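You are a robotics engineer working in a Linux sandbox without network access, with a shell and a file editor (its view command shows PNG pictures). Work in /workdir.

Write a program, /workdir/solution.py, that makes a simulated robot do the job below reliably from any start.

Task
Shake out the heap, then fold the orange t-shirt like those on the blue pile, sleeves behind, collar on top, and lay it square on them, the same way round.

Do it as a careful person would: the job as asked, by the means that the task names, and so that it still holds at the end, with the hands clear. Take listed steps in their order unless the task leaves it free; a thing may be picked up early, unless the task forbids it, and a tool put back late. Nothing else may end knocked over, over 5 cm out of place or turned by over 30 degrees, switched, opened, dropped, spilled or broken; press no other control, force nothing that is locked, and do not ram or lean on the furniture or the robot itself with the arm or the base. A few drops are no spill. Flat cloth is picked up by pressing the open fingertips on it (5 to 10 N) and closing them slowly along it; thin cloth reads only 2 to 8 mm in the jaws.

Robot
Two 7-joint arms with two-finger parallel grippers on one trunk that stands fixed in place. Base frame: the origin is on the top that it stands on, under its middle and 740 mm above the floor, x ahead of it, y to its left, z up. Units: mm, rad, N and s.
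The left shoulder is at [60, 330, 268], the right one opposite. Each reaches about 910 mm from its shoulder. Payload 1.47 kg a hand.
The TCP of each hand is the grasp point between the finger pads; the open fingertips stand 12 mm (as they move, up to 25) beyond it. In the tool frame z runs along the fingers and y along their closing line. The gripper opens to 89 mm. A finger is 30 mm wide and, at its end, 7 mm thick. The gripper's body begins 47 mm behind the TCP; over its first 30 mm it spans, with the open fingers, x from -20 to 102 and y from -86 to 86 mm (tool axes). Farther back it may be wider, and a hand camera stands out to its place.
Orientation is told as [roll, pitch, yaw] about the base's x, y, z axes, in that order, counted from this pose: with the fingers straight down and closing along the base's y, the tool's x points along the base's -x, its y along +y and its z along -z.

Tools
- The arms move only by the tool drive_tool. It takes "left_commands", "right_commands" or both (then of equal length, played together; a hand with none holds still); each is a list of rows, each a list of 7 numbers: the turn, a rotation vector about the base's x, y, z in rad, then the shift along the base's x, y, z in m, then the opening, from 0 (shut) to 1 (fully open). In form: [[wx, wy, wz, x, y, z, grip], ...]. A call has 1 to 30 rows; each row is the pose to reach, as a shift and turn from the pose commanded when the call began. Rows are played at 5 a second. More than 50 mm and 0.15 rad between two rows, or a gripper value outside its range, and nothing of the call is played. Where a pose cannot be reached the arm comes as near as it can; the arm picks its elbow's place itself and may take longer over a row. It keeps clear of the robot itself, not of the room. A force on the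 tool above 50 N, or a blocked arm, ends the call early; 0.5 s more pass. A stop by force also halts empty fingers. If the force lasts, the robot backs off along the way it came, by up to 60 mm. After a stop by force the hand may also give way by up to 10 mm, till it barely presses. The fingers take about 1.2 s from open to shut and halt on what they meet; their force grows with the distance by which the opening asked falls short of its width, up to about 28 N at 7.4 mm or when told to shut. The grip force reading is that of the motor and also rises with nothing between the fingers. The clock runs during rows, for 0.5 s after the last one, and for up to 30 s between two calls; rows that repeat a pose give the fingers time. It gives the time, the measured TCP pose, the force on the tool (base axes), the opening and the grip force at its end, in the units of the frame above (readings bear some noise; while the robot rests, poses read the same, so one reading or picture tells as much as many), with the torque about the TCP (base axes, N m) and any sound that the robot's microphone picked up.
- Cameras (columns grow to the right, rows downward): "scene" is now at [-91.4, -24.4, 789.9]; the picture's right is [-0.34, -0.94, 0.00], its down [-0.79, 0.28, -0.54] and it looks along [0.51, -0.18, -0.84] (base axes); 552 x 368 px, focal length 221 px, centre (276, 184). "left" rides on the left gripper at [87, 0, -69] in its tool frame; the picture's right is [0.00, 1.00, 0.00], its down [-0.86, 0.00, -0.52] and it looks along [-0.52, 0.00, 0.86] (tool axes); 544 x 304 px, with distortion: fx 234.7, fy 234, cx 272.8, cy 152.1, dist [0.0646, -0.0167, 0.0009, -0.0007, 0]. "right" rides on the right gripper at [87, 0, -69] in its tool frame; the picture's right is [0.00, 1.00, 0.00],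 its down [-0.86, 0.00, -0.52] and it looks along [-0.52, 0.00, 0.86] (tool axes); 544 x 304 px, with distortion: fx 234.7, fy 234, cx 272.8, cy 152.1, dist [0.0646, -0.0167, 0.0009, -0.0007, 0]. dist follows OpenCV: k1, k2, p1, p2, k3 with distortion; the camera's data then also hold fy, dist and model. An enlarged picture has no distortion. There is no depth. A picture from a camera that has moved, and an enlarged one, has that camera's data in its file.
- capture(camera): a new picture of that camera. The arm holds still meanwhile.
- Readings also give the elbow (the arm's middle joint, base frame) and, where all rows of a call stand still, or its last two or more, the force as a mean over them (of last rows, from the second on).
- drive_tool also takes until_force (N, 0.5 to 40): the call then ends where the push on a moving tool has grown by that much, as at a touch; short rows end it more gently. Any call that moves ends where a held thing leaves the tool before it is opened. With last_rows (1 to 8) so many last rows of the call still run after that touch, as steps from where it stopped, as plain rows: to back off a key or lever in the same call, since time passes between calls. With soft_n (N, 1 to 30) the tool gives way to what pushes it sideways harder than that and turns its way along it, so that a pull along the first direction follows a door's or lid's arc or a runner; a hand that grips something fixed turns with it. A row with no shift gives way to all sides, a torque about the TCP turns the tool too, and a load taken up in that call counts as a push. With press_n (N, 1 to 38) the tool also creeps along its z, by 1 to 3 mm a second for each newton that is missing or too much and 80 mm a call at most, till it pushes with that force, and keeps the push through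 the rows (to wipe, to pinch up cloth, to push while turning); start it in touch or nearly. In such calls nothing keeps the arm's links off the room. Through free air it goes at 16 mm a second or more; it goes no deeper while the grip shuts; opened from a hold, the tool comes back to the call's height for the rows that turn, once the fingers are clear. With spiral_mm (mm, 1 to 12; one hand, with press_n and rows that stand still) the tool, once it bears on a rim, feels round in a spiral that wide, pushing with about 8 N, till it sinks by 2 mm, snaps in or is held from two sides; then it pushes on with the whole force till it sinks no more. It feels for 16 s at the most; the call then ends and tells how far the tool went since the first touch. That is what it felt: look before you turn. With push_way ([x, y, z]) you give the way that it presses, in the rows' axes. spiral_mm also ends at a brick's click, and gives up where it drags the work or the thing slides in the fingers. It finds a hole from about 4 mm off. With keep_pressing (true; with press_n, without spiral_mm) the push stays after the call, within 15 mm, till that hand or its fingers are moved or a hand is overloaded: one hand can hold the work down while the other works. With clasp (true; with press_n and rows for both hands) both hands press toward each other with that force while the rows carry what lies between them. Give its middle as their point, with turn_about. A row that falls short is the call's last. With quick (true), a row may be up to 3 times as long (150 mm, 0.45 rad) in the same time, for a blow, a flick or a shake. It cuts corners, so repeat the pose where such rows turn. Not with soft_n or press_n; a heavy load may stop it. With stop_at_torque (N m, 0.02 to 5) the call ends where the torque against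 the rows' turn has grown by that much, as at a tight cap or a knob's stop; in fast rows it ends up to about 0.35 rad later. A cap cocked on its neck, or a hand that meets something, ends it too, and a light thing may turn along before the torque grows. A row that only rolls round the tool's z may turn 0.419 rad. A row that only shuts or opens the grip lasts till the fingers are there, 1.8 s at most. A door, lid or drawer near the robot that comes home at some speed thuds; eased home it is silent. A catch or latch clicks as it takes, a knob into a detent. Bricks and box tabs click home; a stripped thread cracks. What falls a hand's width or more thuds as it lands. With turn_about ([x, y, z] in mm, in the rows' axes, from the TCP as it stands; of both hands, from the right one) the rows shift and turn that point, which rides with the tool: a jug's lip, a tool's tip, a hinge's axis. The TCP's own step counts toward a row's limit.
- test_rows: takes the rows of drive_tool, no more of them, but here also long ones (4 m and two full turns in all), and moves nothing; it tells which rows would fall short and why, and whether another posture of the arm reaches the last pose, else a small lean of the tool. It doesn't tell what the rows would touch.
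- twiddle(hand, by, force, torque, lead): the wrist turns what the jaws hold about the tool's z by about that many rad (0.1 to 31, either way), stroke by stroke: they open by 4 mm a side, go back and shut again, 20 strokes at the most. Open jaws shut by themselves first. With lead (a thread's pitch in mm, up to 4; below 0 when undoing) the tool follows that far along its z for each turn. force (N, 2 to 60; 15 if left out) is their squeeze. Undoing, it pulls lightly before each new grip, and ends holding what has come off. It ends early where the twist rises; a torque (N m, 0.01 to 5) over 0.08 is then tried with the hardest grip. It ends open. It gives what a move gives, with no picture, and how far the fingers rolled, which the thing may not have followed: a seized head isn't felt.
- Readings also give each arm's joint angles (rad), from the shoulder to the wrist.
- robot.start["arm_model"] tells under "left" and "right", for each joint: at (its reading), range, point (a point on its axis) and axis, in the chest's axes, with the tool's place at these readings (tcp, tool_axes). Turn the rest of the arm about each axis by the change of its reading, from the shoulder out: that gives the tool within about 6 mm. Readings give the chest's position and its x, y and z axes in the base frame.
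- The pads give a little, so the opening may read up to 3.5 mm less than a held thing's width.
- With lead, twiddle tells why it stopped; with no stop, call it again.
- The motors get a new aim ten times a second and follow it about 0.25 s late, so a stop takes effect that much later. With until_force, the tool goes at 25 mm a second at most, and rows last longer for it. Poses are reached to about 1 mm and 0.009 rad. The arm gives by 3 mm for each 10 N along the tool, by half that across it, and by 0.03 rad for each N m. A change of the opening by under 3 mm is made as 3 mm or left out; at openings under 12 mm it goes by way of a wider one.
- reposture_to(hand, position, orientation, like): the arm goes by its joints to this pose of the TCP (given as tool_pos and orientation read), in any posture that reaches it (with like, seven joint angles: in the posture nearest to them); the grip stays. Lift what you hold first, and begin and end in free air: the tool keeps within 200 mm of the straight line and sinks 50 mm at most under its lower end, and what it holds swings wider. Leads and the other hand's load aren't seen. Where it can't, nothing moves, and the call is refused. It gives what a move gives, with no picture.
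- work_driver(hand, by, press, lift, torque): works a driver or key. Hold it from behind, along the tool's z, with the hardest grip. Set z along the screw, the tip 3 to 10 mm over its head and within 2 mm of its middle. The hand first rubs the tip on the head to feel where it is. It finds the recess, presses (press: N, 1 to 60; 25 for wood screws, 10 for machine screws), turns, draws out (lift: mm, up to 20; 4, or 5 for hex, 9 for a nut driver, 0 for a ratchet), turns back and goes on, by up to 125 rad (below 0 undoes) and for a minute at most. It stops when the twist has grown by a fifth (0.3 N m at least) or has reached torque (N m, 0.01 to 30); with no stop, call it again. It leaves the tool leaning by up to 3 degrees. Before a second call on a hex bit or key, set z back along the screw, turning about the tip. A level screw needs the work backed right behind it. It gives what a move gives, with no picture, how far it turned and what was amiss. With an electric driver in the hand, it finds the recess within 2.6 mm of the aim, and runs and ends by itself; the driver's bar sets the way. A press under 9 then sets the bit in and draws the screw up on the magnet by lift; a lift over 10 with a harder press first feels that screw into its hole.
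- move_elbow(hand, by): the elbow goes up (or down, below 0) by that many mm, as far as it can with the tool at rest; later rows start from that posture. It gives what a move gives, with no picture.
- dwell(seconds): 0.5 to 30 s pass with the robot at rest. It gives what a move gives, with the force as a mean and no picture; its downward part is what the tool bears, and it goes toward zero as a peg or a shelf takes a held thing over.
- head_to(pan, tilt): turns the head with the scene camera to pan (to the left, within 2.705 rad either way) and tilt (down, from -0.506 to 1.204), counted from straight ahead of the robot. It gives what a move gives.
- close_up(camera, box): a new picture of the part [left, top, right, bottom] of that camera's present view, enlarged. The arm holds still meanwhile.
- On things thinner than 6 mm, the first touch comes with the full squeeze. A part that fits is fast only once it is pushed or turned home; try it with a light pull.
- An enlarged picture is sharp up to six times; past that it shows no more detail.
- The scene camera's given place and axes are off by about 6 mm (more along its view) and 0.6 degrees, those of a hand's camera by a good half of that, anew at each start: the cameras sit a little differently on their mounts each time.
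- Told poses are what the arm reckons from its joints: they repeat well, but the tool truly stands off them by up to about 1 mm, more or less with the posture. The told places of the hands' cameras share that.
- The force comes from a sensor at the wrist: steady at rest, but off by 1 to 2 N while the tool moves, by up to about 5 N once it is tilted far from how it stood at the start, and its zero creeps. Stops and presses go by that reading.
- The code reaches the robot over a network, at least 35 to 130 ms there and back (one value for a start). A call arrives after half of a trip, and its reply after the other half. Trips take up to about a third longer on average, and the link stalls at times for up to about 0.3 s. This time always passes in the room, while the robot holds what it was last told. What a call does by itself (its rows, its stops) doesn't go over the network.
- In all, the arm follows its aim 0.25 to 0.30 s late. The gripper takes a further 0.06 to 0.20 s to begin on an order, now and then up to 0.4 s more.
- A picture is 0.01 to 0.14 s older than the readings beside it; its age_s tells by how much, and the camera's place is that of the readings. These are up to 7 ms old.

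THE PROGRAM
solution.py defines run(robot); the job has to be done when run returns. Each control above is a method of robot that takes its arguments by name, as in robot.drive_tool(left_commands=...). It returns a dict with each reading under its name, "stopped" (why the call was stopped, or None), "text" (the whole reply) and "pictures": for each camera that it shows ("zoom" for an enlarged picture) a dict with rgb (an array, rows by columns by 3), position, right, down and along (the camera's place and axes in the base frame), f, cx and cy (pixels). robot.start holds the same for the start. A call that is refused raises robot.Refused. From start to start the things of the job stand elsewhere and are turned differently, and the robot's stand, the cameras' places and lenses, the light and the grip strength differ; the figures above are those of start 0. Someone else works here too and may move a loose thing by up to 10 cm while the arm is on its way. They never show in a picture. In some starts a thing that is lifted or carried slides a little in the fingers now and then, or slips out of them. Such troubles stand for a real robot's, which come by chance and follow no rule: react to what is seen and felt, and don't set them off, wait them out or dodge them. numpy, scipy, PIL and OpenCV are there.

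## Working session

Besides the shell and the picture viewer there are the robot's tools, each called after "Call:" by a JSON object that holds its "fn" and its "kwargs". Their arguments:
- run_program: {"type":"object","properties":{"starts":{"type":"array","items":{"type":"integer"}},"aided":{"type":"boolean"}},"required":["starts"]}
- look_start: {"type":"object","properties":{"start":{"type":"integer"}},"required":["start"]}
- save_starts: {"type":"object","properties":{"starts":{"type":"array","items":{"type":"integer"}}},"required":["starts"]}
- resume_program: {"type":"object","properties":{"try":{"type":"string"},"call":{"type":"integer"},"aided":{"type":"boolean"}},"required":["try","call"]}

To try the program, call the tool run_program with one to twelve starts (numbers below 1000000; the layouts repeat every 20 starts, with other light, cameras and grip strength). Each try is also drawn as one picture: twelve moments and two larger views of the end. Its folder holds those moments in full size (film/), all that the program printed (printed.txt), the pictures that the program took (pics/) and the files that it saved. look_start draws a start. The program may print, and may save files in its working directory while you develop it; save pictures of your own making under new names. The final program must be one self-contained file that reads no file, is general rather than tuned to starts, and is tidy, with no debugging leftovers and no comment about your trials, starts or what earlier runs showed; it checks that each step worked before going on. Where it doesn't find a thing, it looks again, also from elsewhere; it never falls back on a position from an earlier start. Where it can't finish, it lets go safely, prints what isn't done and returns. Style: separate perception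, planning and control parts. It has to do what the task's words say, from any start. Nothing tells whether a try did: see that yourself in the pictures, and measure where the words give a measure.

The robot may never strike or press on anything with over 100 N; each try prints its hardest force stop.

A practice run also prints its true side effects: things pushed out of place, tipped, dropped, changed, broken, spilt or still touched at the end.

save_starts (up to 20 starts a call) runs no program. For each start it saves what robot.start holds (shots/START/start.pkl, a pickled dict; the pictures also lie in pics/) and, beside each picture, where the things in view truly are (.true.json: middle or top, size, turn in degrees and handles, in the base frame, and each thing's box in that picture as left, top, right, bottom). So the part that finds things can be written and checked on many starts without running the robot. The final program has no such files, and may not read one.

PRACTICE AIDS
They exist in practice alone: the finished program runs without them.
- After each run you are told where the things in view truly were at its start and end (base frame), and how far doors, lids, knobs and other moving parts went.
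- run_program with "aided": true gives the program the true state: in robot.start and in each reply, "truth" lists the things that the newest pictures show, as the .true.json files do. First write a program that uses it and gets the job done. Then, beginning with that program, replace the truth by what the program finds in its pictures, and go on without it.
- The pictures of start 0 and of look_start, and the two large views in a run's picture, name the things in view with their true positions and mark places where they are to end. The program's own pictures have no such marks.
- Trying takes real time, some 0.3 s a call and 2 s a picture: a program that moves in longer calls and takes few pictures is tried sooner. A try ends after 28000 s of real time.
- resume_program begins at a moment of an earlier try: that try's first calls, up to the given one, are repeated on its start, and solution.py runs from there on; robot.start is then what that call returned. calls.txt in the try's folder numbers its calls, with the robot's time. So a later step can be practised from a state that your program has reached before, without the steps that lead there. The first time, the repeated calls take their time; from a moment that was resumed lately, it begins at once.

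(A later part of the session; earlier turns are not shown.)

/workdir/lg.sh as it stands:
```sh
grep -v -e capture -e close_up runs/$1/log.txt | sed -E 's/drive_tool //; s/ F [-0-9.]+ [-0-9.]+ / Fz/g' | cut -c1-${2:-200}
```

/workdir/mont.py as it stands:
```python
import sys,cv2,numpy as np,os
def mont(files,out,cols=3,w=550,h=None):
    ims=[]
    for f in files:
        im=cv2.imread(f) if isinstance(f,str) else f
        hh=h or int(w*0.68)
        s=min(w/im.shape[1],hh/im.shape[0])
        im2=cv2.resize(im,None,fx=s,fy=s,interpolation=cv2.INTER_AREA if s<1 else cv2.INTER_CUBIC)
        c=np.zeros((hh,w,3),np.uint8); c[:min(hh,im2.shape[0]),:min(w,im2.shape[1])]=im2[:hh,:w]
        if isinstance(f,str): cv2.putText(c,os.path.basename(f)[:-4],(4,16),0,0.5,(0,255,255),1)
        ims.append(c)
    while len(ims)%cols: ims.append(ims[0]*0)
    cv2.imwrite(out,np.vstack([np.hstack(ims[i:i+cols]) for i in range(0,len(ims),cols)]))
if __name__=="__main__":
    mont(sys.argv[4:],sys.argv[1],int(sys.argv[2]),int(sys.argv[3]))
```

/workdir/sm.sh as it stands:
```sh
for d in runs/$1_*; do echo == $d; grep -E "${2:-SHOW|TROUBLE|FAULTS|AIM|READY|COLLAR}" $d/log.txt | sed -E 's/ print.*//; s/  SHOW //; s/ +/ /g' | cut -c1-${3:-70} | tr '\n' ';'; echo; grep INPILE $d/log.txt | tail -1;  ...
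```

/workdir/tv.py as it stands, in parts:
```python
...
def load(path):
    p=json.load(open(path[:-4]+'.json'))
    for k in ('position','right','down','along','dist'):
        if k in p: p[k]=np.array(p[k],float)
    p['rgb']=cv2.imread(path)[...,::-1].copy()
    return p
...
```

```bash
cd /workdir && sh sm.sh 023 'SHOW|TROUBLE|FAULTS|READY|COLLAR|SLEEVES' 80; ls runs/023_start471
```

```text
== runs/023_start373
1 spread 0.344 0.533 [ 343. -179. 11. 0. 400.] [350. -9. -22. 90. 0.];2 tips ;3 spread 0.921 0.960 [ 343. -131. -9. 0. 400.] [ 344. -137. -6. 366. 59.];4 hem ;5 spread 0.890 0.939 [ 163. -128. 2. 0. 400.] [ 165. -126. -0. 329. 182.];6 shoulders ;7 spread 0.979 0.981 [ 229. -138. 5. 0. 400.] [ 233. -138. 5. 177. 228.]; READY 0.979 229 -18 0.09;8 spread 0.977 0.979 [ 164. -145. 6. 0. 400.] [ 166. -144. 6. 26. 218.]; READY 0.977 164 -25 0.11; COLLAR [427. 428. 427.] [598. 590. 580.] 582.0; SLEEVES [[333.0, 234.0], [339.0, -229.0]] -336.0;10 spread 0.970 0.974 [ 169. -146. -5. 0. 400.] [ 167. -144. -5. 184. 231.]; READY 0.97 169 -26 6.2; COLLAR [424. 422. 423.] [584. 590. 598.] 582.0;12 side 125 61;13 left folded 0.975 [ 165. -124. -7. 93. 87.];14 left folded 0.969 [164. -14. -8. 92. 87.];15 side 63 134;16 strip 437 176 93;18 half 176;19 packet 224 177 90;21 stack 210; FAULTS beyond [[6.0, -8.0], [1.0, 0.0]] size [ 7. -8.] fill 0.9 turn 0.02; TROUBLE the shirt is on the pile, but test;28 spread 0.438 0.688 [290. 119. 22. 0. 400.] [204. 313. 13. 97. -17.];29 tips ; TROUBLE a hand fell short by 194 mm;30 spread 0.438 0.674 [284. 131. 19. 0. 400.] [198. 318. 13. 99. -17.];31 tips ; TROUBLE a hand fell short by 194 mm;32 spread 0.438 0.679 [284. 131. 19. 0. 400.] [207. 340. 7. 101. -16.];33 tips ; TROUBLE a hand fell short by 194 mm;34 spread 0.438 0.656 [284. 131.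 19. 0. 400.] [282. 127. 17. 273. 16.];35 tips ; TROUBLE a hand fell short by 194 mm;36 spread 0.438 0.657 [287. 121. 22. 0. 400.] [282. 127. 17. 273. 16.];37 tips ; TROUBLE a hand fell short by 193 mm;38 spread 0.438 0.665 [290. 119. 22. 0. 400.] [199. 329. 8. 101. -13.];39 tips ; TROUBLE a hand fell short by 194 mm;40 spread 0.438 0.657 [284. 131. 19. 0. 400.] [282. 127. 17. 273. 16.];41 tips ; TROUBLE a hand fell short by 194 mm;
  INPILE own [[-62, -40, 51], [-55, 27, 58], [-15, -54, 63], [-22, 47, 55]] box [[120, -81], [118, 80], [-104, 80], [-95, -88]] neck [-101, -9, 43] top 72.0 pile seen [1, -2, 0]
== runs/023_start385
1 spread 0.382 0.644 [ 337. -165. 15. 0. 400.] [746. -41. 175. 270. 1.];2 tips ;3 spread 0.861 0.936 [317. -4. 0. 0. 400.] [322. -6. 1. 6. 36.];4 hem ;5 spread 0.945 0.961 [175. -18. -1. 0. 400.] [174. -18. -2. 279. 204.];6 side ;7 spread 0.935 0.977 [411. 80. -90. 0. 400.] [411. 80. -90. 89. 145.];8 hem ;9 spread 0.934 0.969 [164. -3. -2. 0. 400.] [163. -8. 2. 91. 159.];10 shoulders ;11 spread 0.951 0.986 [217. -30. -1. 0. 400.] [215. -31. 0. 90. 161.]; READY 0.951 217 -10 6.27; TROUBLE stopped in row 6 (right hand): the arm was blocked; the commanded pose ;12 spread 0.949 0.979 [170. -34. 4. 0. 400.] [170. -35. 4. 90. 170.]; READY 0.949 170 -14 0.07; COLLAR [419. 419. 427.] [594. 588. 590.] 582.0; SLEEVES [[387.0, 180.0], [350.0, -216.0]] -226.0;13 shoulders ;14 spread 0.953 0.981 [219. -25. -1. 0. 400.] [219. -24. 0. 92. 171.]; READY 0.953 219 -5 6.27; TROUBLE stopped in row 6 (right hand): the arm was blocked; the commanded pose ;15 spread 0.946 0.972 [173. -29. 4. 0. 400.] [172. -30. 4. 91. 172.]; READY 0.946 173 -9 0.07; COLLAR [416. 414. 427.] [594. 586. 594.] 582.0; SLEEVES [[384.0, 185.0], [333.0, -244.0]] -250.0;16 shoulders ;17 spread 0.960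 0.987 [223. -24. 0. 0. 400.] [223. -23. 0. 92. 177.]; READY 0.96 223 -4 6.29; TROUBLE stopped in row 7 (right hand): the arm was blocked; the commanded pose ;18 spread 0.948 0.975 [175. -30. 4. 0. 400.] [172. -32. 4. 92. 171.]; READY 0.948 175 -10 0.07; COLLAR [415. 414. 426.] [594. 588. 594.] 584.0; SLEEVES [[387.0, 184.0], [332.0, -237.0]] -244.0;20 spread 0.958 0.971 [176. -33. 16. 0. 400.] [178. -31. 15. 92. 194.]; READY 0.958 176 -13 0.28;21 hem ;22 spread 0.941 0.954 [160. -27. 0. 0. 400.] [160. -31. -0. 326. 209.];23 shoulders ;24 spread 0.966 0.975 [224. -36. 4. 0. 400.] [222. -33. 2. 10. 175.]; READY 0.966 224 -16 0.07; TROUBLE stopped in row 7 (right hand): the arm was blocked; the commanded pose ;25 spread 0.967 0.971 [170. -40. 5. 0. 400.] [171. -42. 5. 264. 216.]; READY 0.967 170 -20 0.09; COLLAR [423. 424. 433.] [598. 592. 594.] 584.0; SLEEVES [[335.0, 248.0], [339.0, -232.0]] -242.0;26 spread 0.966 0.968 [174. -72. 5. 0. 400.] [174. -73. 5. 324. 235.]; READY 0.966 174 -52 0.09; COLLAR [418. 420. 426.] [598. 592. 590.] 584.0; SLEEVES [[333.0, 246.0], [357.0, -223.0]] -260.0;28 spread 0.959 0.963 [174. -76. -4. 0. 400.] [176. -80. -4. 336. 216.]; READY 0.959 174 -56 6.21; COLLAR [427. 421. 423.] [594. 594. 602.] 584.0;30 side 132 59;31 left folded 0.976 [169. -66. -4. 91. 89.];32 left folded 0.975 [171. -10. 0. 91. 93.];33 side 65 130;34 strip 438 186 92;36 half 176;37 packet 226 186 93;39 stack 218; FAULTS beyond [[2.0, 12.0], [4.0, 8.0]] size [ 6. 21.] fill 0.86 turn -0.01; TROUBLE the shirt is on the pile, but test;46 spread 0.502 0.805 [266. 469. -9. 0. 400.] [ 496. 717. -123. 195. -3.];47 tips ; TROUBLE a hand holds no cloth;48 spread 0.479 0.798 [270. 465. -20. 0. 400.] [335. 291. 82. 346. 3.];49 tips ;50 spread 0.763 0.802 [396. -38. 6. 0. 400.] [402.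 -19. -5. 29. 36.];51 tips ; TROUBLE the shirt no longer lies where it was seen;52 spread 0.769 0.808 [396. -39. 6. 0. 400.] [402. -19. -5. 29. 36.];53 tips ;54 spread 0.805 0.880 [616. 191. -84. 0. 400.] [212. -31. 1. 180. -24.];55 shoulders ;56 spread 0.924 0.918 [545. 189. -74. 0. 400.] [228. -12. -3. 191. 30.]; READY 0.924 545 209 5.0;57 shoulders ;58 spread 0.934 0.948 [ 566. -228. 83. 0. 400.] [ 561. -229. 82. 275. 44.]; READY 0.934 566 -208 1.45;59 shoulders ; TROUBLE a hand holds no cloth; TROUBLE 2 stopped in row 2 (left hand): the arm was blocked (hand on the other ;
  INPILE own [[-53, -69, 49], [-64, 67, 47], [-51, -25, 55], [-47, 18, 48]] box [[113, 84], [-101, 101], [-94, -106], [113, -77]] neck [-112, 1, 43] top 78.0 pile seen [1, -1, 0]
== runs/023_start408
1 spread 0.344 0.561 [ 344. -181. 17. 0. 400.] [ 738. -150. 160. 270. 0.];2 tips ;3 spread 0.857 0.913 [311. -33. 2. 0. 400.] [307. -37. 6. 359. 41.];4 hem ;5 spread 0.938 0.957 [162. -8. -3. 0. 400.] [162. -13. -2. 89. 190.];6 shoulders ;7 spread 0.978 0.979 [232. -24. 0. 0. 400.] [234. -22. 0. 347. 174.]; READY 0.978 232 -4 0.01; TROUBLE stopped in row 7 (right hand): the arm was blocked; the commanded pose ;8 spread 0.965 0.971 [172. -22. 2. 0. 400.] [170. -21. 2. 30. 222.]; READY 0.965 172 -2 0.03; COLLAR [426. 423. 423.] [600. 594. 592.] 584.0; SLEEVES [[326.0, 248.0], [330.0, -234.0]] -246.0;10 spread 0.958 0.959 [167. -26. 0. 0. 400.] [169. -30. 1. 26. 215.]; READY 0.958 167 -6 0.0; COLLAR [423. 421. 421.] [590. 588. 588.] 584.0;12 side 132 65;13 left folded 0.967 [158. -12. -1. 91. 89.];14 side 61 135;15 strip 436 173 93;17 half 174;18 packet 228 174 92;20 stack 218; FAULTS beyond [[9.0, -10.0], [0.0, 0.0]] size [ 10. -10.] fill 0.91 turn 0.03; TROUBLE the shirt is on the pile, but test;27 spread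 0.453 0.751 [276. 463. -11. 0. 400.] [260. 343. -5. 275. 21.];28 tips ;29 spread 0.526 0.891 [250. 67. -17. 0. 400.] [ 650. -70. -175. 89. 6.];30 shoulders ;31 spread 0.658 0.874 [224. -15. 6. 0. 400.] [233. -29. 17. 61. 62.]; READY 0.658 224 5 6.39;32 side ;33 spread 0.743 0.857 [448. 93. -73. 0. 400.] [440. 101. -68. 68. 25.];34 shoulders ;35 spread 0.678 0.912 [311. 104. -19. 0. 400.] [ 228. -170. 14. 241. -8.]; READY 0.678 311 124 5.94;36 shoulders ;37 spread 0.718 0.894 [339. -10. 5. 0. 400.] [ 218. -119. 6. 238. 6.]; READY 0.718 339 10 0.08;38 shoulders ;39 spread 0.738 0.928 [317. 15. -3. 0. 400.] [ 296. -235. 48. 194. 37.]; READY 0.738 317 35 -0.04;40 shoulders ;41 spread 0.823 0.867 [382. -23. 3. 0. 400.] [386. -34. 5. 11. 9.]; READY 0.823 382 -3 6.33;42 hem ;43 spread 0.801 0.875 [ 309. -236. 78. 0. 400.] [ 266. -243. 73. 181. 184.];44 shoulders ;45 spread 0.949 0.952 [218. -33. 1. 0. 400.] [214. -33. 1. 185. 221.]; READY 0.949 218 -13 0.01; TROUBLE stopped in row 7 (right hand): the arm was blocked; the commanded pose ;46 spread 0.954 0.957 [171. -42. 7. 0. 400.] [171. -42. 7. 0. 403.]; READY 0.954 171 -22 0.12; COLLAR [415. 416. 430.] [592. 584. 588.] 578.0; SLEEVES [[341.0, 231.0], [329.0, -244.0]] -246.0;48 spread 0.935 0.944 [171. -36. 13. 0. 400.] [164. -36. 12. 179. 214.]; READY 0.935 171 -16 0.23;49 hem ;50 spread 0.930 0.953 [153. -7. -3. 0. 400.] [150. -10. -3. 275. 190.];51 shoulders ;52 spread 0.971 0.975 [215. -22. 2. 0. 400.] [215. -26. 2. 344. 176.]; READY 0.971 215 -2 0.04; TROUBLE stopped in row 6 (right hand): the arm was blocked; the commanded pose ;53 spread 0.970 0.975 [167. -33. 7. 0. 400.] [168. -34. 7. 19. 213.]; READY 0.97 167 -13 0.12; COLLAR [422. 424. 425.] [596. 588. 580.] 578.0; SLEEVES [[335.0, 242.0], [330.0, -235.0]] -228.0;55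 spread 0.959 0.963 [167. -35. 7. 0. 400.] [167. -35. 7. 24. 215.]; READY 0.959 167 -15 0.12; COLLAR [420. 418. 421.] [594. 582. 576.] 578.0;57 side 130 67;58 left folded 0.975 [159. -15. 5. 95. 80.];59 side 67 128;60 strip 442 185 85; TROUBLE the sides are not folded straight;62 spread 0.491 0.893 [212. 68. -22. 0. 400.] [ 165. -104. 2. 270. 0.];63 shoulders ;
  INPILE own [[-56, -41, 47], [-55, 28, 47], [-13, -61, 65], [-24, 51, 52]] box [[118, -81], [119, 80], [-103, 75], [-95, -94]] neck [-104, -4, 43] top 73.0 pile seen [1, -1, 0]
== runs/023_start424
1 spread 0.344 0.536 [ 338. -178. 11. 0. 400.] [351. 9. -24. 93. -4.];2 tips ;3 spread 0.925 0.950 [329. -37. -7. 0. 400.] [330. -41. -5. 11. 51.];4 hem ;5 spread 0.903 0.939 [160. -14. -2. 0. 400.] [159. -16. -2. 330. 188.];6 shoulders ;7 spread 0.977 0.980 [226. -12. 1. 0. 400.] [226. -14. 2. 182. 231.]; READY 0.977 226 8 0.02;8 spread 0.965 0.970 [163. -18. 3. 0. 400.] [160. -18. 3. 327. 220.]; READY 0.965 163 2 0.04; COLLAR [420. 422. 423.] [586. 584. 582.] 578.0; SLEEVES [[332.0, 246.0], [339.0, -239.0]] -242.0;10 spread 0.938 0.960 [160. -20. 13. 0. 400.] [150. -21. 12. 179. 211.]; READY 0.938 160 0 0.23;11 hem ;12 spread 0.934 0.953 [163. -17. 0. 0. 400.] [162. -18. 0. 91. 183.];13 shoulders ;14 spread 0.976 0.982 [224. -21. 0. 0. 400.] [222. -20. -0. 174. 229.]; READY 0.976 224 -1 0.0; TROUBLE stopped in row 7 (right hand): the arm was blocked; the commanded pose ;15 spread 0.970 0.973 [161. -18. 2. 0. 400.] [160. -15. 1. 276. 236.]; READY 0.97 161 2 0.03; COLLAR [428. 425. 425.] [592. 586. 584.] 578.0; SLEEVES [[342.0, 244.0], [334.0, -224.0]] -232.0;17 spread 0.965 0.968 [160. -30. -10. 0. 400.] [160. -30. -10. 338. 214.]; READY 0.965 160 -10 6.11; COLLAR [423. 421. 422.] [562. 574. 590.] 578.0;19 side 137 62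;20 left folded 0.979 [160. -10. -12. 91. 84.];21 side 61 116;22 strip 439 177 93;24 half 177;25 packet 219 179 90;27 stack 205; FAULTS beyond [[20.0, -2.0], [-11.0, -1.0]] size [ 9. -3.] fill 0.88 turn 0.02; TROUBLE the shirt is on the pile, but test;34 spread 0.563 0.826 [348. 440. -8. 0. 400.] [ 670. 598. -157. 274. 15.]; TROUBLE there is no room for two hands on the shirt;35 spread 0.562 0.825 [348. 440. -8. 0. 400.] [ 670. 598. -157. 274. 15.]; TROUBLE there is no room for two hands on the shirt;36 spread 0.564 0.828 [348. 440. -8. 0. 400.] [ 672. 597. -157. 275. 17.]; TROUBLE there is no room for two hands on the shirt;37 spread 0.561 0.822 [353. 442. -8. 0. 400.] [ 672. 594. -157. 273. 13.]; TROUBLE there is no room for two hands on the shirt;38 spread 0.563 0.829 [348. 440. -8. 0. 400.] [ 674. 595. -158. 274. 16.]; TROUBLE there is no room for two hands on the shirt;39 spread 0.562 0.824 [348. 440. -8. 0. 400.] [ 670. 598. -157. 274. 15.]; TROUBLE there is no room for two hands on the shirt;40 spread 0.563 0.824 [348. 440. -8. 0. 400.] [ 670. 598. -157. 274. 15.]; TROUBLE there is no room for two hands on the shirt;
  INPILE own [[-43, -54, 44], [-36, 34, 46], [-10, -51, 59], [12, 36, 56]] box [[127, -80], [128, 86], [-88, 92], [-66, -94]] neck [-89, 3, 43] top 74.0 pile seen [1, 0, 0]
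== runs/023_start441
1 spread 0.337 0.523 [ 348. -179. 17. 0. 400.] [ 678. -291. 163. 90. 0.];2 tips ;3 spread 0.921 0.948 [ 326. -180. -5. 0. 400.] [ 327. -184. -3. 10. 53.];4 hem ;5 spread 0.904 0.950 [ 166. -157. -3. 0. 400.] [ 139. -157. -2. 183. 194.];6 shoulders ;7 spread 0.982 0.985 [ 227. -152. -1. 0. 400.] [ 225. -150. -1. 21. 203.]; READY 0.982 227 8 -0.01;8 spread 0.981 0.985 [ 168. -150. -1. 0. 400.] [ 168. -151. -1. 25. 217.]; READY 0.981 168 10 -0.01; COLLAR [428. 424. 425.] [594. 592. 594.] 584.0; SLEEVES [[313.0, 229.0], [354.0, -211.0]] -366.0;9 shoulders ;10 spread 0.988 0.990 [ 228. -153. 0. 0. 400.] [ 227. -155. 1. 176. 231.]; READY 0.988 228 7 0.0;11 spread 0.979 0.983 [ 160. -156. 1. 0. 400.] [ 161. -153. 0. 26. 218.]; READY 0.979 160 4 0.01; COLLAR [429. 426. 428.] [590. 586. 586.] 582.0; SLEEVES [[316.0, 227.0], [347.0, -225.0]] -376.0;12 spread 0.978 0.982 [ 163. -165. 0. 0. 400.] [ 163. -164. 0. 23. 213.]; READY 0.978 163 -5 0.0; COLLAR [427. 423. 421.] [590. 586. 584.] 582.0; SLEEVES [[311.0, 235.0], [331.0, -225.0]] -390.0;13 spread 0.978 0.978 [ 165. -183. 1. 0. 400.] [ 165. -183. 1. 0. 399.]; READY 0.978 165 -23 0.02; COLLAR [425. 421. 419.] [592. 586. 582.] 582.0; SLEEVES [[318.0, 236.0], [342.0, -221.0]] -396.0;15 spread 0.956 0.966 [ 155. -185. -6. 0. 400.] [ 150. -188. -5. 179. 213.]; READY 0.956 155 -25 6.18; COLLAR [426. 421. 421.] [570. 574. 582.] 582.0;17 side 134 61;18 left folded 0.980 [ 150. -175. -5. 91. 81.];19 left folded 0.966 [149. -8. -2. 91. 88.];20 side 61 130;21 strip 440 176 94;23 half 181;24 packet 220 176 93;26 stack 210; FAULTS beyond [[2.0, 4.0], [-2.0, 0.0]] size [-0. 4.] fill 0.89 turn -0.03; TROUBLE the shirt is on the pile, but test;33 spread 0.466 0.731 [275. 316. -13. 0. 400.] [254. 213. -15. 276. 26.];34 tips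 ;35 spread 0.758 0.758 [ 360. -155. -5. 0. 400.] [ 360. -155. -5. 0. 400.];36 tips ; TROUBLE the shirt no longer lies where it was seen;37 spread 0.758 0.758 [ 360. -154. -5. 0. 400.] [ 360. -154. -5. 0. 400.];38 tips ;39 spread 0.811 0.886 [ 322. -145. 0. 0. 400.] [ 325. -141. -7. -13. 18.];40 hem ;41 spread 0.833 0.874 [ 309. -376. 75. 0. 400.] [ 176. -161. -1. 321. 130.];42 side ;43 spread 0.926 0.975 [ 196. -123. -14. 0. 400.] [ 197. -124. -13. 13. 143.];44 shoulders ;45 spread 0.973 0.973 [258. -96. -11. 0. 400.] [257. -96. -11. 21. 156.]; READY 0.973 258 64 6.1;46 side ;47 spread 0.905 0.967 [411. 7. -96. 0. 400.] [409. 3. -95. 11. 159.];48 hem ;49 spread 0.933 0.961 [ 149. -161. 1. 0. 400.] [ 150. -161. -0. 315. 199.];50 shoulders ;51 spread 0.971 0.976 [ 258. -192. 9. 0. 400.] [ 255. -189. 8. 7. 138.]; READY 0.971 258 -32 0.16;52 spread 0.964 0.969 [ 167. -209. 13. 0. 400.] [ 167. -207. 12. 32. 221.]; READY 0.964 167 -49 0.22;53 hem ; TROUBLE a hand holds no cloth;54 spread 0.957 0.962 [ 151. -209. 9. 0. 400.] [ 151. -207. 10. 34. 220.]; READY 0.957 151 -49 0.16; COLLAR [421. 428. 425.] [580. 574. 558.] 582.0; SLEEVES [[331.0, 249.0], [347.0, -239.0]] -390.0;55 spread 0.953 0.962 [ 151. -231. 12. 0. 400.] [ 151. -224. 11. 26. 216.]; READY 0.953 151 -71 0.21;56 hem ; TROUBLE stopped in row 8 (right hand): the held thing left the tool; the comman;57 spread 0.953 0.961 [ 136. -225. 9. 0. 400.] [ 136. -229. 10. 175. 222.]; READY 0.953 136 -65 0.16; COLLAR [424. 429. 424.] [568. 560. 542.] 582.0; SLEEVES [[336.0, 242.0], [345.0, -245.0]] -412.0;
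  INPILE own [[-77, -63, 49], [-69, 37, 50], [-34, -51, 56], [-31, 35, 56]] box [[112, 84], [-94, 98], [-97, -87], [112, -79]] neck [-104, 10, 43] top 78.0 pile seen [1, -1, 0]
== runs/023_start471
1 spread 0.384 0.623 [ 341. -187. 16. 0. 400.] [322. -56. -2. 84. 16.];2 tips ;3 spread 0.865 0.923 [317. -57. -10. 0. 400.] [321. -74. -0. 9. 37.];4 hem ;5 spread 0.939 0.965 [162. -64. -3. 0. 400.] [163. -71. -0. 74. 200.];6 shoulders ;7 spread 0.970 0.982 [232. -65. -3. 0. 400.] [228. -69. -1. 182. 227.]; READY 0.97 232 5 6.23;8 hem ;9 spread 0.950 0.967 [161. -75. 0. 0. 400.] [160. -74. 0. 69. 209.];10 shoulders ;11 spread 0.972 0.974 [226. -74. -0. 0. 400.] [222. -70. -2. 182. 221.]; READY 0.972 226 -4 -0.01;12 hem ;13 spread 0.938 0.953 [150. -78. 1. 0. 400.] [153. -83. 3. 89. 185.];14 shoulders ;15 spread 0.984 0.986 [228. -68. -2. 0. 400.] [225. -68. -2. 184. 230.]; READY 0.984 228 2 -0.03;16 hem ;17 spread 0.940 0.955 [155. -73. 0. 0. 400.] [155. -76. 2. 88. 186.];18 shoulders ;19 spread 0.983 0.986 [229. -62. -2. 0. 400.] [226. -65. -2. 179. 219.]; READY 0.983 229 8 6.24;20 hem ;21 spread 0.917 0.943 [145. -68. 0. 0. 400.] [140. -70. 0. 181. 208.];22 shoulders ;23 spread 0.980 0.984 [231. -66. -1. 0. 400.] [230. -64. -2. 181. 222.]; READY 0.98 231 4 -0.02;24 hem ;25 spread 0.928 0.951 [156. -77. 2. 0. 400.] [155. -75. 2. 89. 183.];26 shoulders ;27 spread 0.979 0.982 [229. -66. -2. 0. 400.] [228. -66. -2. 181. 224.]; READY 0.979 229 4 -0.03;28 hem ;29 spread 0.940 0.956 [168. -82. 1. 0. 400.] [151. -81. 1. 179. 206.];30 shoulders ;31 spread 0.977 0.986 [227. -68. 0. 0. 400.] [225. -73. 0. 176. 226.]; READY 0.977 227 2 0.0;32 hem ;33 spread 0.928 0.952 [162. -74. 0. 0. 400.] [145. -65. -3. 183. 202.];34 shoulders ;35 spread 0.976 0.983 [230. -76. 3. 0. 400.] [227. -72.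 2. 187. 235.]; READY 0.976 230 -6 0.06;36 hem ;37 spread 0.937 0.963 [153. -65. -2. 0. 400.] [148. -66. -2. 181. 208.];38 shoulders ;39 spread 0.984 0.988 [230. -69. 1. 0. 400.] [224. -67. 0. 181. 219.]; READY 0.984 230 1 0.01;40 hem ;41 spread 0.947 0.963 [161. -65. -2. 0. 400.] [149. -67. -2. 182. 212.];42 shoulders ;43 spread 0.970 0.976 [227. -69. 2. 0. 400.] [227. -67. 1. 184. 227.]; READY 0.97 227 1 0.03;44 hem ;45 spread 0.925 0.953 [169. -71. 0. 0. 400.] [150. -76. 1. 178. 203.];46 shoulders ;47 spread 0.979 0.987 [233. -71. -1. 0. 400.] [231. -71. -1. 182. 224.]; READY 0.979 233 -1 -0.01;48 hem ;49 spread 0.905 0.945 [158. -70. 0. 0. 400.] [137. -70. -0. 180. 195.];50 shoulders ;51 spread 0.974 0.983 [234. -62. -1. 0. 400.] [231. -62. 0. 180. 222.]; READY 0.974 234 8 -0.01;52 hem ;53 spread 0.936 0.959 [168. -73. 0. 0. 400.] [167. -74. 0. 76. 198.];54 shoulders ;55 spread 0.982 0.984 [229. -66. -2. 0. 400.] [229. -65. -2. 19. 175.]; READY 0.982 229 4 -0.03;56 hem ;57 spread 0.935 0.955 [170. -81. 2. 0. 400.] [171. -79. 2. 89. 184.];58 shoulders ;
calls.txt
d01_spread.png
d02_tips.png
d03_spread.png
d04_hem.png
d05_spread.png
d06_shoulders.png
d07_spread.png
d08_hem.png
d09_spread.png
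d10_shoulders.png
d11_spread.png
d12_hem.png
d13_spread.png
d14_shoulders.png
d15_spread.png
d16_hem.png
d17_spread.png
d18_shoulders.png
d19_spread.png
d20_hem.png
d21_spread.png
d22_shoulders.png
d23_spread.png
d24_hem.png
d25_spread.png
d26_shoulders.png
d27_spread.png
d28_hem.png
d29_spread.png
d30_shoulders.png
d31_spread.png
d32_hem.png
d33_spread.png
d34_shoulders.png
d35_spread.png
d36_hem.png
d37_spread.png
d38_shoulders.png
d39_spread.png
d40_hem.png
d41_spread.png
d42_shoulders.png
d43_spread.png
d44_hem.png
d45_spread.png
d46_shoulders.png
d47_spread.png
d48_hem.png
d49_spread.png
d50_shoulders.png
d51_spread.png
d52_hem.png
d53_spread.png
d54_shoulders.png
d55_spread.png
d56_hem.png
d57_spread.png
d58_shoulders.png
film
film.png
log.txt
pics
printed.txt
solution.py
```

```bash
cd /workdir && grep SHOW runs/023_start471/log.txt | head -14 | cut -c1-200; cat sheet.py; python3 sheet.py s.png 4 380 runs/023_start471 -f 'd0[1-9]|d1[0-2]'
```

```text
  SHOW 1 spread 0.384 0.623 [ 341. -187.   16.    0.  400.] [322. -56.  -2.  84.  16.] print 0.0
  SHOW 2 tips  print 0.0
  SHOW 3 spread 0.865 0.923 [317. -57. -10.   0. 400.] [321. -74.  -0.   9.  37.] print 0.0
  SHOW 4 hem  print 0.0
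  SHOW 5 spread 0.939 0.965 [162. -64.  -3.   0. 400.] [163. -71.  -0.  74. 200.] print 3416.0
  SHOW 6 shoulders  print 3416.0
  SHOW 7 spread 0.970 0.982 [232. -65.  -3.   0. 400.] [228. -69.  -1. 182. 227.] print 3468.0
  SHOW 8 hem  print 3468.0
  SHOW 9 spread 0.950 0.967 [161. -75.   0.   0. 400.] [160. -74.   0.  69. 209.] print 3448.0
  SHOW 10 shoulders  print 3448.0
  SHOW 11 spread 0.972 0.974 [226. -74.  -0.   0. 400.] [222. -70.  -2. 182. 221.] print 3568.0
  SHOW 12 hem  print 3568.0
  SHOW 13 spread 0.938 0.953 [150. -78.   1.   0. 400.] [153. -83.   3.  89. 185.] print 3340.0
  SHOW 14 shoulders  print 3340.0
import sys,glob
from mont import mont
# sheet.py out cols w dirs... [-f regex]
import re
a=sys.argv[1:]; rx=None
if '-f' in a: i=a.index('-f'); rx=a[i+1]; a=a[:i]
out,cols,w=a[0],int(a[1]),int(a[2]); files=[]
import numpy as np
for d in a[3:]:
    fs=[f for f in sorted(glob.glob(d+'/d[0-9]*.png')) if not rx or re.search(rx,f.split('/')[-1])]
    files+=fs+[np.zeros((10,10,3),np.uint8)]*((-len(fs))%cols)
mont(files,out,cols,w,int(w*0.8))
```

View /workdir/s.png

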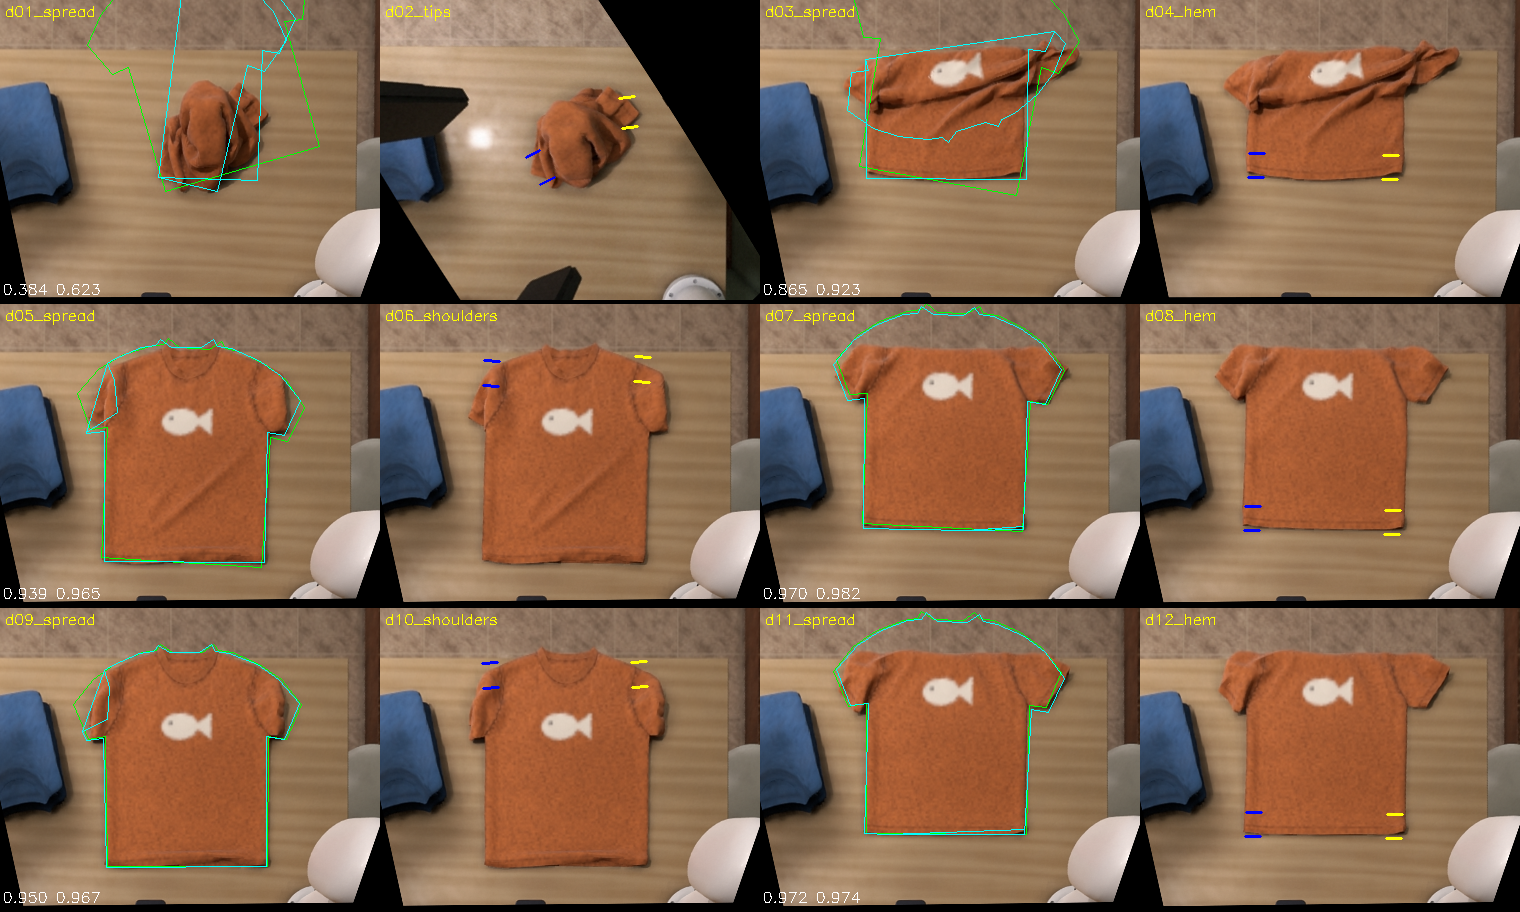

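```bash
cd /workdir && sh lg.sh 023_start408 330 | grep -n -B9 -A3 -m1 "TROUBLE stopped"; echo; sh lg.sh 023_start424 330 | grep -n -A12 -m1 "READY 0.977"; grep -h "TROUBLE stopped" runs/023_start408/log.txt | head -1
```

```text
88-  SHOW 7 spread 0.978 0.979 [232. -24.   0.   0. 400.] [234. -22.   0. 347. 174.] print 0.0
89-  TRUTH spread [[231, -183, 3], [235, 141, 6], [549, 206, 7], [551, -229, 9]] neck [596.0, -18.0, -64.0] open 0.89 top 24.0 {}
90-  PILE [355.0, 379.0, 31.0] 88.0
91-  READY 0.978 232 -4 0.01
92-[86] reposture_to t=146.8 real=4  |l 276 96 122 Fz0.0 w43.5 q 1.6 -0.5 -0.8 2.7 -0.4 0.8 -0.4 |r 380 -480 300 Fz-0.1 w44.0 q -0.4 -0.4 -0.0 2.2 -0.0 1.3 -1.6
93-[87] reposture_to t=151.3 real=5  |l 276 96 122 Fz0.0 w43.5 q 1.6 -0.5 -0.8 2.7 -0.4 0.8 -0.4 |r 278 -144 122 Fz-0.1 w44.0 q -0.1 -0.7 0.9 2.8 0.7 1.0 1.8
94-[88] t=152.9 real=2  |l 276 96 121 Fz-0.1 w29.5 q 1.6 -0.5 -0.8 2.7 -0.4 0.8 -0.4 |r 278 -145 122 Fz-0.2 w30.0 q -0.1 -0.7 0.9 2.8 0.7 1.0 1.8
95-[89] t=154.3 real=4  |l 276 96 30 Fz-0.2 w29.5 q 1.8 -0.1 -1.0 2.8 -0.1 0.4 -0.6 |r 278 -144 30 Fz0.0 w30.0 q -0.3 -0.3 1.2 2.9 0.7 0.5 1.8
96-[90] t=156.8 real=16 stopped in row 7 (right hand): the arm was blocked; the commanded pose is now the measured one |l 208 94 28 Fz1.2 w29.5 q 1.7 -0.2 -0.8 2.9 -0.4 0.4 -0.3 |r 218 -115 40 Fz-0.3 w30.0 q 0.0 -0.5 1.1 2.9 0.9 0.6 1.9
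97:  TROUBLE stopped in row 7 (right hand): the arm was blocked; the commanded pose is now the measured one
98-[91] t=158.4 real=6  |l 209 93 170 Fz-0.1 w44.5 q 1.6 -0.6 -0.6 2.7 -0.3 1.1 -0.2 |r 221 -113 169 Fz-0.1 w44.8 q 0.0 -0.8 0.8 2.6 0.5 1.3 2.0
99-[92] reposture_to t=161.0 real=3  |l 209 93 170 Fz-0.2 w44.5 q 1.6 -0.6 -0.6 2.7 -0.3 1.1 -0.2 |r 381 -479 300 Fz-0.2 w44.8 q -0.4 -0.4 0.0 2.2 0.0 1.3 1.1
100-[93] reposture_to t=164.1 real=6  |l 380 480 299 Fz-0.1 w44.5 q -0.4 -0.4 -0.0 2.2 -0.0 1.3 -1.6 |r 381 -479 300 Fz-0.1 w44.8 q -0.4 -0.4 0.0 2.2 0.0 1.3 1.1

91:  READY 0.977 226 8 0.02
92-[86] reposture_to t=142.9 real=5  |l 269 109 122 Fz-0.2 w43.5 q 1.6 -0.6 -0.8 2.7 -0.5 0.9 -0.3 |r 379 -480 300 Fz0.0 w44.0 q -0.4 -0.4 -0.0 2.2 -0.0 1.3 -1.6
93-[87] reposture_to t=147.5 real=6  |l 268 109 122 Fz-0.3 w43.5 q 1.6 -0.6 -0.8 2.7 -0.5 0.9 -0.3 |r 273 -131 122 Fz0.2 w44.0 q -0.0 -0.6 0.8 2.8 0.6 0.9 1.8
94-[88] t=149.1 real=2  |l 268 108 123 Fz-0.6 w29.6 q 1.6 -0.6 -0.8 2.7 -0.5 0.9 -0.3 |r 274 -131 122 Fz0.5 w30.1 q -0.0 -0.6 0.8 2.8 0.6 0.9 1.9
95-[89] t=150.6 real=4  |l 268 109 30 Fz-0.1 w29.6 q 1.8 -0.2 -1.1 2.8 -0.4 0.4 -0.5 |r 274 -131 30 Fz0.3 w30.1 q -0.3 -0.2 1.1 2.9 0.5 0.4 1.9
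96-[90] t=152.6 real=14  |l 200 105 27 Fz5.4 w29.6 q 1.7 -0.3 -0.8 3.0 -0.5 0.4 -0.2 |r 210 -121 33 Fz0.2 w30.1 q 0.1 -0.4 1.1 3.0 0.8 0.5 2.0
97-[91] t=154.4 real=6  |l 199 105 121 Fz0.0 w29.6 q 1.6 -0.7 -0.7 2.8 -0.5 1.0 -0.2 |r 206 -131 121 Fz0.4 w30.1 q 0.1 -0.8 0.8 2.8 0.6 1.1 2.0
98-[92] reposture_to t=156.9 real=3  |l 199 105 121 Fz-0.2 w29.6 q 1.6 -0.7 -0.7 2.8 -0.5 1.0 -0.2 |r 381 -479 300 Fz0.4 w30.1 q -0.4 -0.4 -0.0 2.2 -0.0 1.3 1.1
99-[93] reposture_to t=160.0 real=5  |l 380 480 300 Fz-0.3 w29.6 q -0.4 -0.4 -0.0 2.2 -0.0 1.3 -1.6 |r 381 -479 300 Fz0.4 w30.1 q -0.4 -0.4 -0.0 2.2 -0.0 1.3 1.1
100-[94] t=161.8 real=2  |l 380 480 300 Fz-0.3 w29.6 q -0.4 -0.4 -0.0 2.2 -0.0 1.3 -1.6 |r 379 -481 300 Fz-0.1 w30.1 q -0.4 -0.4 -0.0 2.2 -0.0 1.3 1.1
101-  beside 120.0
102-  SHOW 8 spread 0.965 0.970 [163. -18.   3.   0. 400.] [160. -18.   3. 327. 220.] print 0.0
103-  TRUTH spread [[178, -180, 5], [159, 143, 2], [494, 242, 6], [516, -230, 14]] neck [591.0, 10.0, 2.0] open 0.99 top 25.0 {}
  TROUBLE stopped in row 7 (right hand): the arm was blocked; the commanded pose is now the measured one
```

```bash
cd /workdir && grep -c "blocked" runs/02[0-3]*/log.txt; cat kin.py | head -60; head -c 1500 runs/023_start408/calls.txt
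```

```text
runs/020_start106/log.txt:0
runs/020_start26/log.txt:0
runs/020_start46/log.txt:0
runs/020_start6/log.txt:0
runs/020_start66/log.txt:0
runs/020_start86/log.txt:0
runs/021_start252/log.txt:0
runs/021_start273/log.txt:0
runs/021_start287/log.txt:0
runs/021_start309/log.txt:0
runs/021_start322/log.txt:0
runs/021_start341/log.txt:0
runs/022_start106/log.txt:0
runs/022_start26/log.txt:0
runs/022_start46/log.txt:0
runs/022_start6/log.txt:0
runs/022_start66/log.txt:0
runs/022_start86/log.txt:0
runs/023_start373/log.txt:0
runs/023_start385/log.txt:10
runs/023_start408/log.txt:6
runs/023_start424/log.txt:2
runs/023_start441/log.txt:0
runs/023_start471/log.txt:0
import pickle,numpy as np
from scipy.spatial.transform import Rotation as Rot
from scipy.optimize import least_squares
M=pickle.load(open('/workdir/shots/0/start.pkl','rb'))['arm_model']
def fk(h,q):
    m=M[h];R=np.eye(3);t=np.zeros(3);pts=[]
    for i in range(7):
        p=np.array(m['point'][i]);a=np.array(m['axis'][i]);a=a/np.linalg.norm(a)
        pts.append(R@p+t+[0,0,268])
        Ri=Rot.from_rotvec(a*(q[i]-m['at'][i])).as_matrix()
        t=t+R@(p-Ri@p);R=R@Ri
    return R@np.array(m['tcp'])+t+[0,0,268],R@np.array(m['tool_axes']).T,np.array(pts)
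if __name__=='__main__':
    for h in M:
        p,R,pts=fk(h,np.zeros(7));print(h,p.round(),R.round(2),pts.round())
1 1.9 s reposture_to
2 4.3 s reposture_to
3 5.3 s drive_tool
4 6.6 s head_to
5 6.6 s capture
6 6.7 s close_up
7 6.8 s capture
8 8.1 s reposture_to
9 9.5 s drive_tool
10 9.5 s capture
11 10.9 s reposture_to
12 12.3 s drive_tool
13 12.4 s capture
14 17.8 s reposture_to
15 19.2 s drive_tool
16 19.2 s capture
17 21.1 s reposture_to
18 22.1 s drive_tool
19 22.1 s capture
20 22.2 s capture
21 22.2 s close_up
22 25.4 s reposture_to
23 26.8 s drive_tool
24 26.8 s capture
25 28.4 s reposture_to
26 31.2 s drive_tool
27 33.4 s drive_tool
28 33.4 s capture
29 33.5 s capture
30 34.9 s drive_tool
31 44.0 s drive_tool
32 47.0 s drive_tool
33 49.3 s drive_tool
34 54.9 s drive_tool
35 55.8 s drive_tool
36 57.1 s drive_tool
37 60.4 s drive_tool
38 63.0 s drive_tool
39 65.2 s drive_tool
40 66.7 s reposture_to
41 68.4 s reposture_to
42 69.4 s drive_tool
43 69.4 s capture
44 69.5 s capture
45 69.5 s close_up
46 72.0 s reposture_to
47 75.2 s reposture_to
48 76.8 s drive_tool
49 76.8 s capture
50 76.9 s capture
51 78.3 s drive_tool
52 86.8 s drive_tool
53 89.6 s drive_tool
54 90.9 s drive_tool
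55 91.7 s drive_tool
56 93.3 s drive_tool
57 95.5 s drive_tool
58 99.7 s drive_tool
59 101.9 s drive_tool
60 104.5 s reposture_to
61 107.0 s reposture_to
62 108.0 s drive_tool
63 108.1 s capture
64 108.1 s capture
65 108.2 s close_up
66 110.9 s reposture_to
67 113.3 s reposture_to
68 115.7 s drive_tool
69 115.7 s capture
70 115.8 s capture
71 117.3 s drive_tool
72 121.7 s drive_tool
73 124.6 s drive_tool
74 1
```

```bash
cd /workdir && python3 - <<'E'
import pickle,numpy as np
M=pickle.load(open('/workdir/shots/0/start.pkl','rb'))['arm_model']
print(M['right']['range'], M['left']['range'])
E
python3 sheet.py s.png 6 330 runs/023_start373 runs/023_start408 runs/023_start424 runs/023_start441 runs/023_start385 -f 'd([01][0-9]|2[0-9]|3[0-9])_detail'
```

```text
[[-3.05433, 3.05433], [-2.02458, 2.05949], [-3.05433, 3.05433], [-0.05236, 3.15905], [-3.05433, 3.05433], [-1.65806, 3.10669], [-3.05433, 3.05433]] [[-3.05433, 3.05433], [-2.02458, 2.05949], [-3.05433, 3.05433], [-0.05236, 3.15905], [-3.05433, 3.05433], [-1.65806, 3.10669], [-3.05433, 3.05433]]
```

View /workdir/s.png

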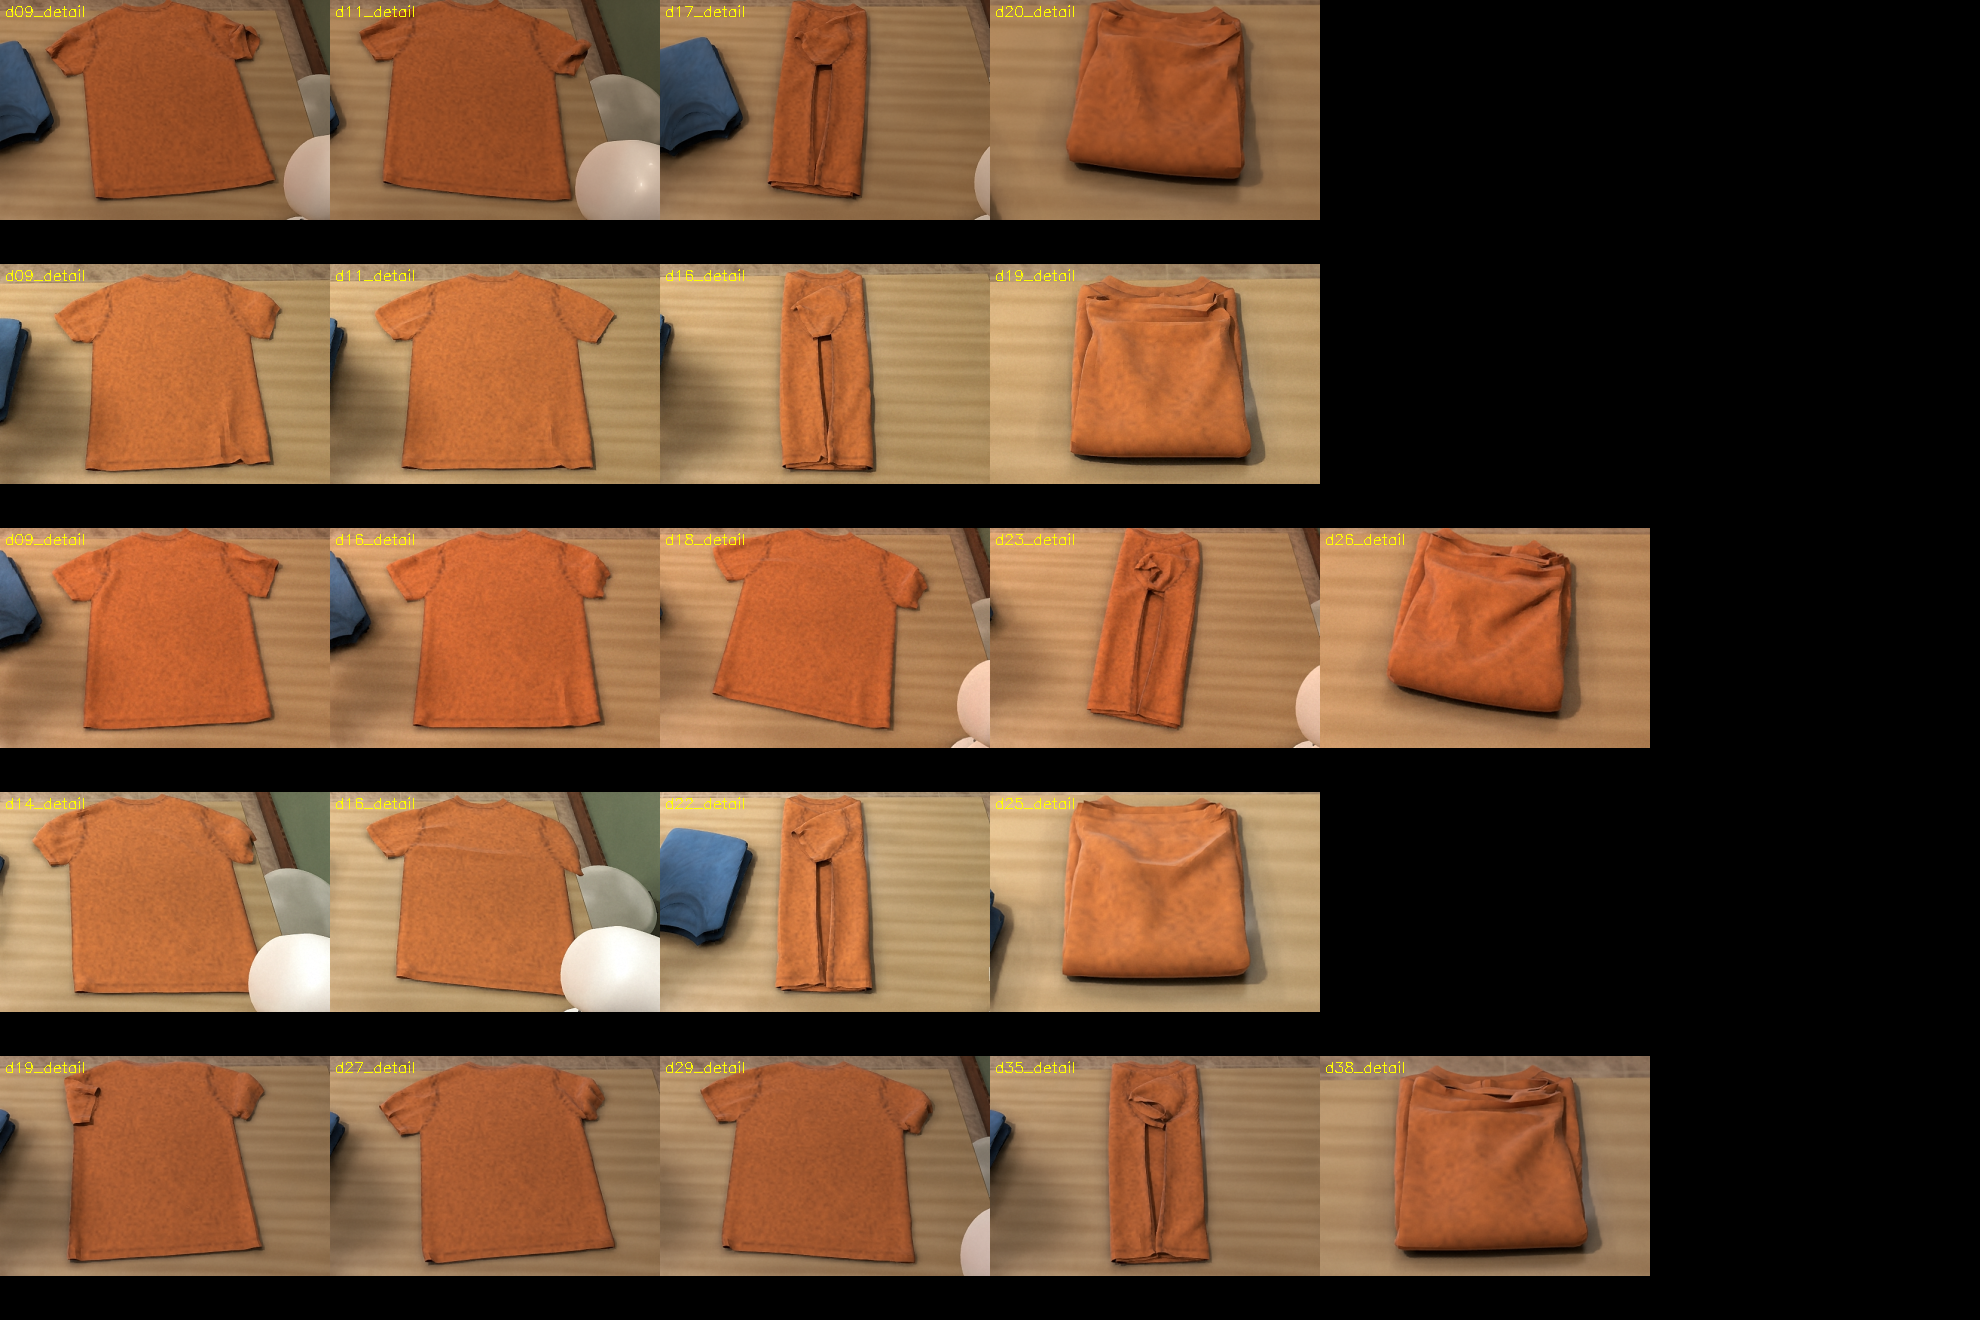

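```bash
cd /workdir && python3 sheet.py s.png 6 330 runs/023_start373 runs/023_start408 runs/023_start424 runs/023_start441 runs/023_start385 -f 'h_packet|h_mid|h_down|h_end|result|profile'
```

```text
(no output)
```

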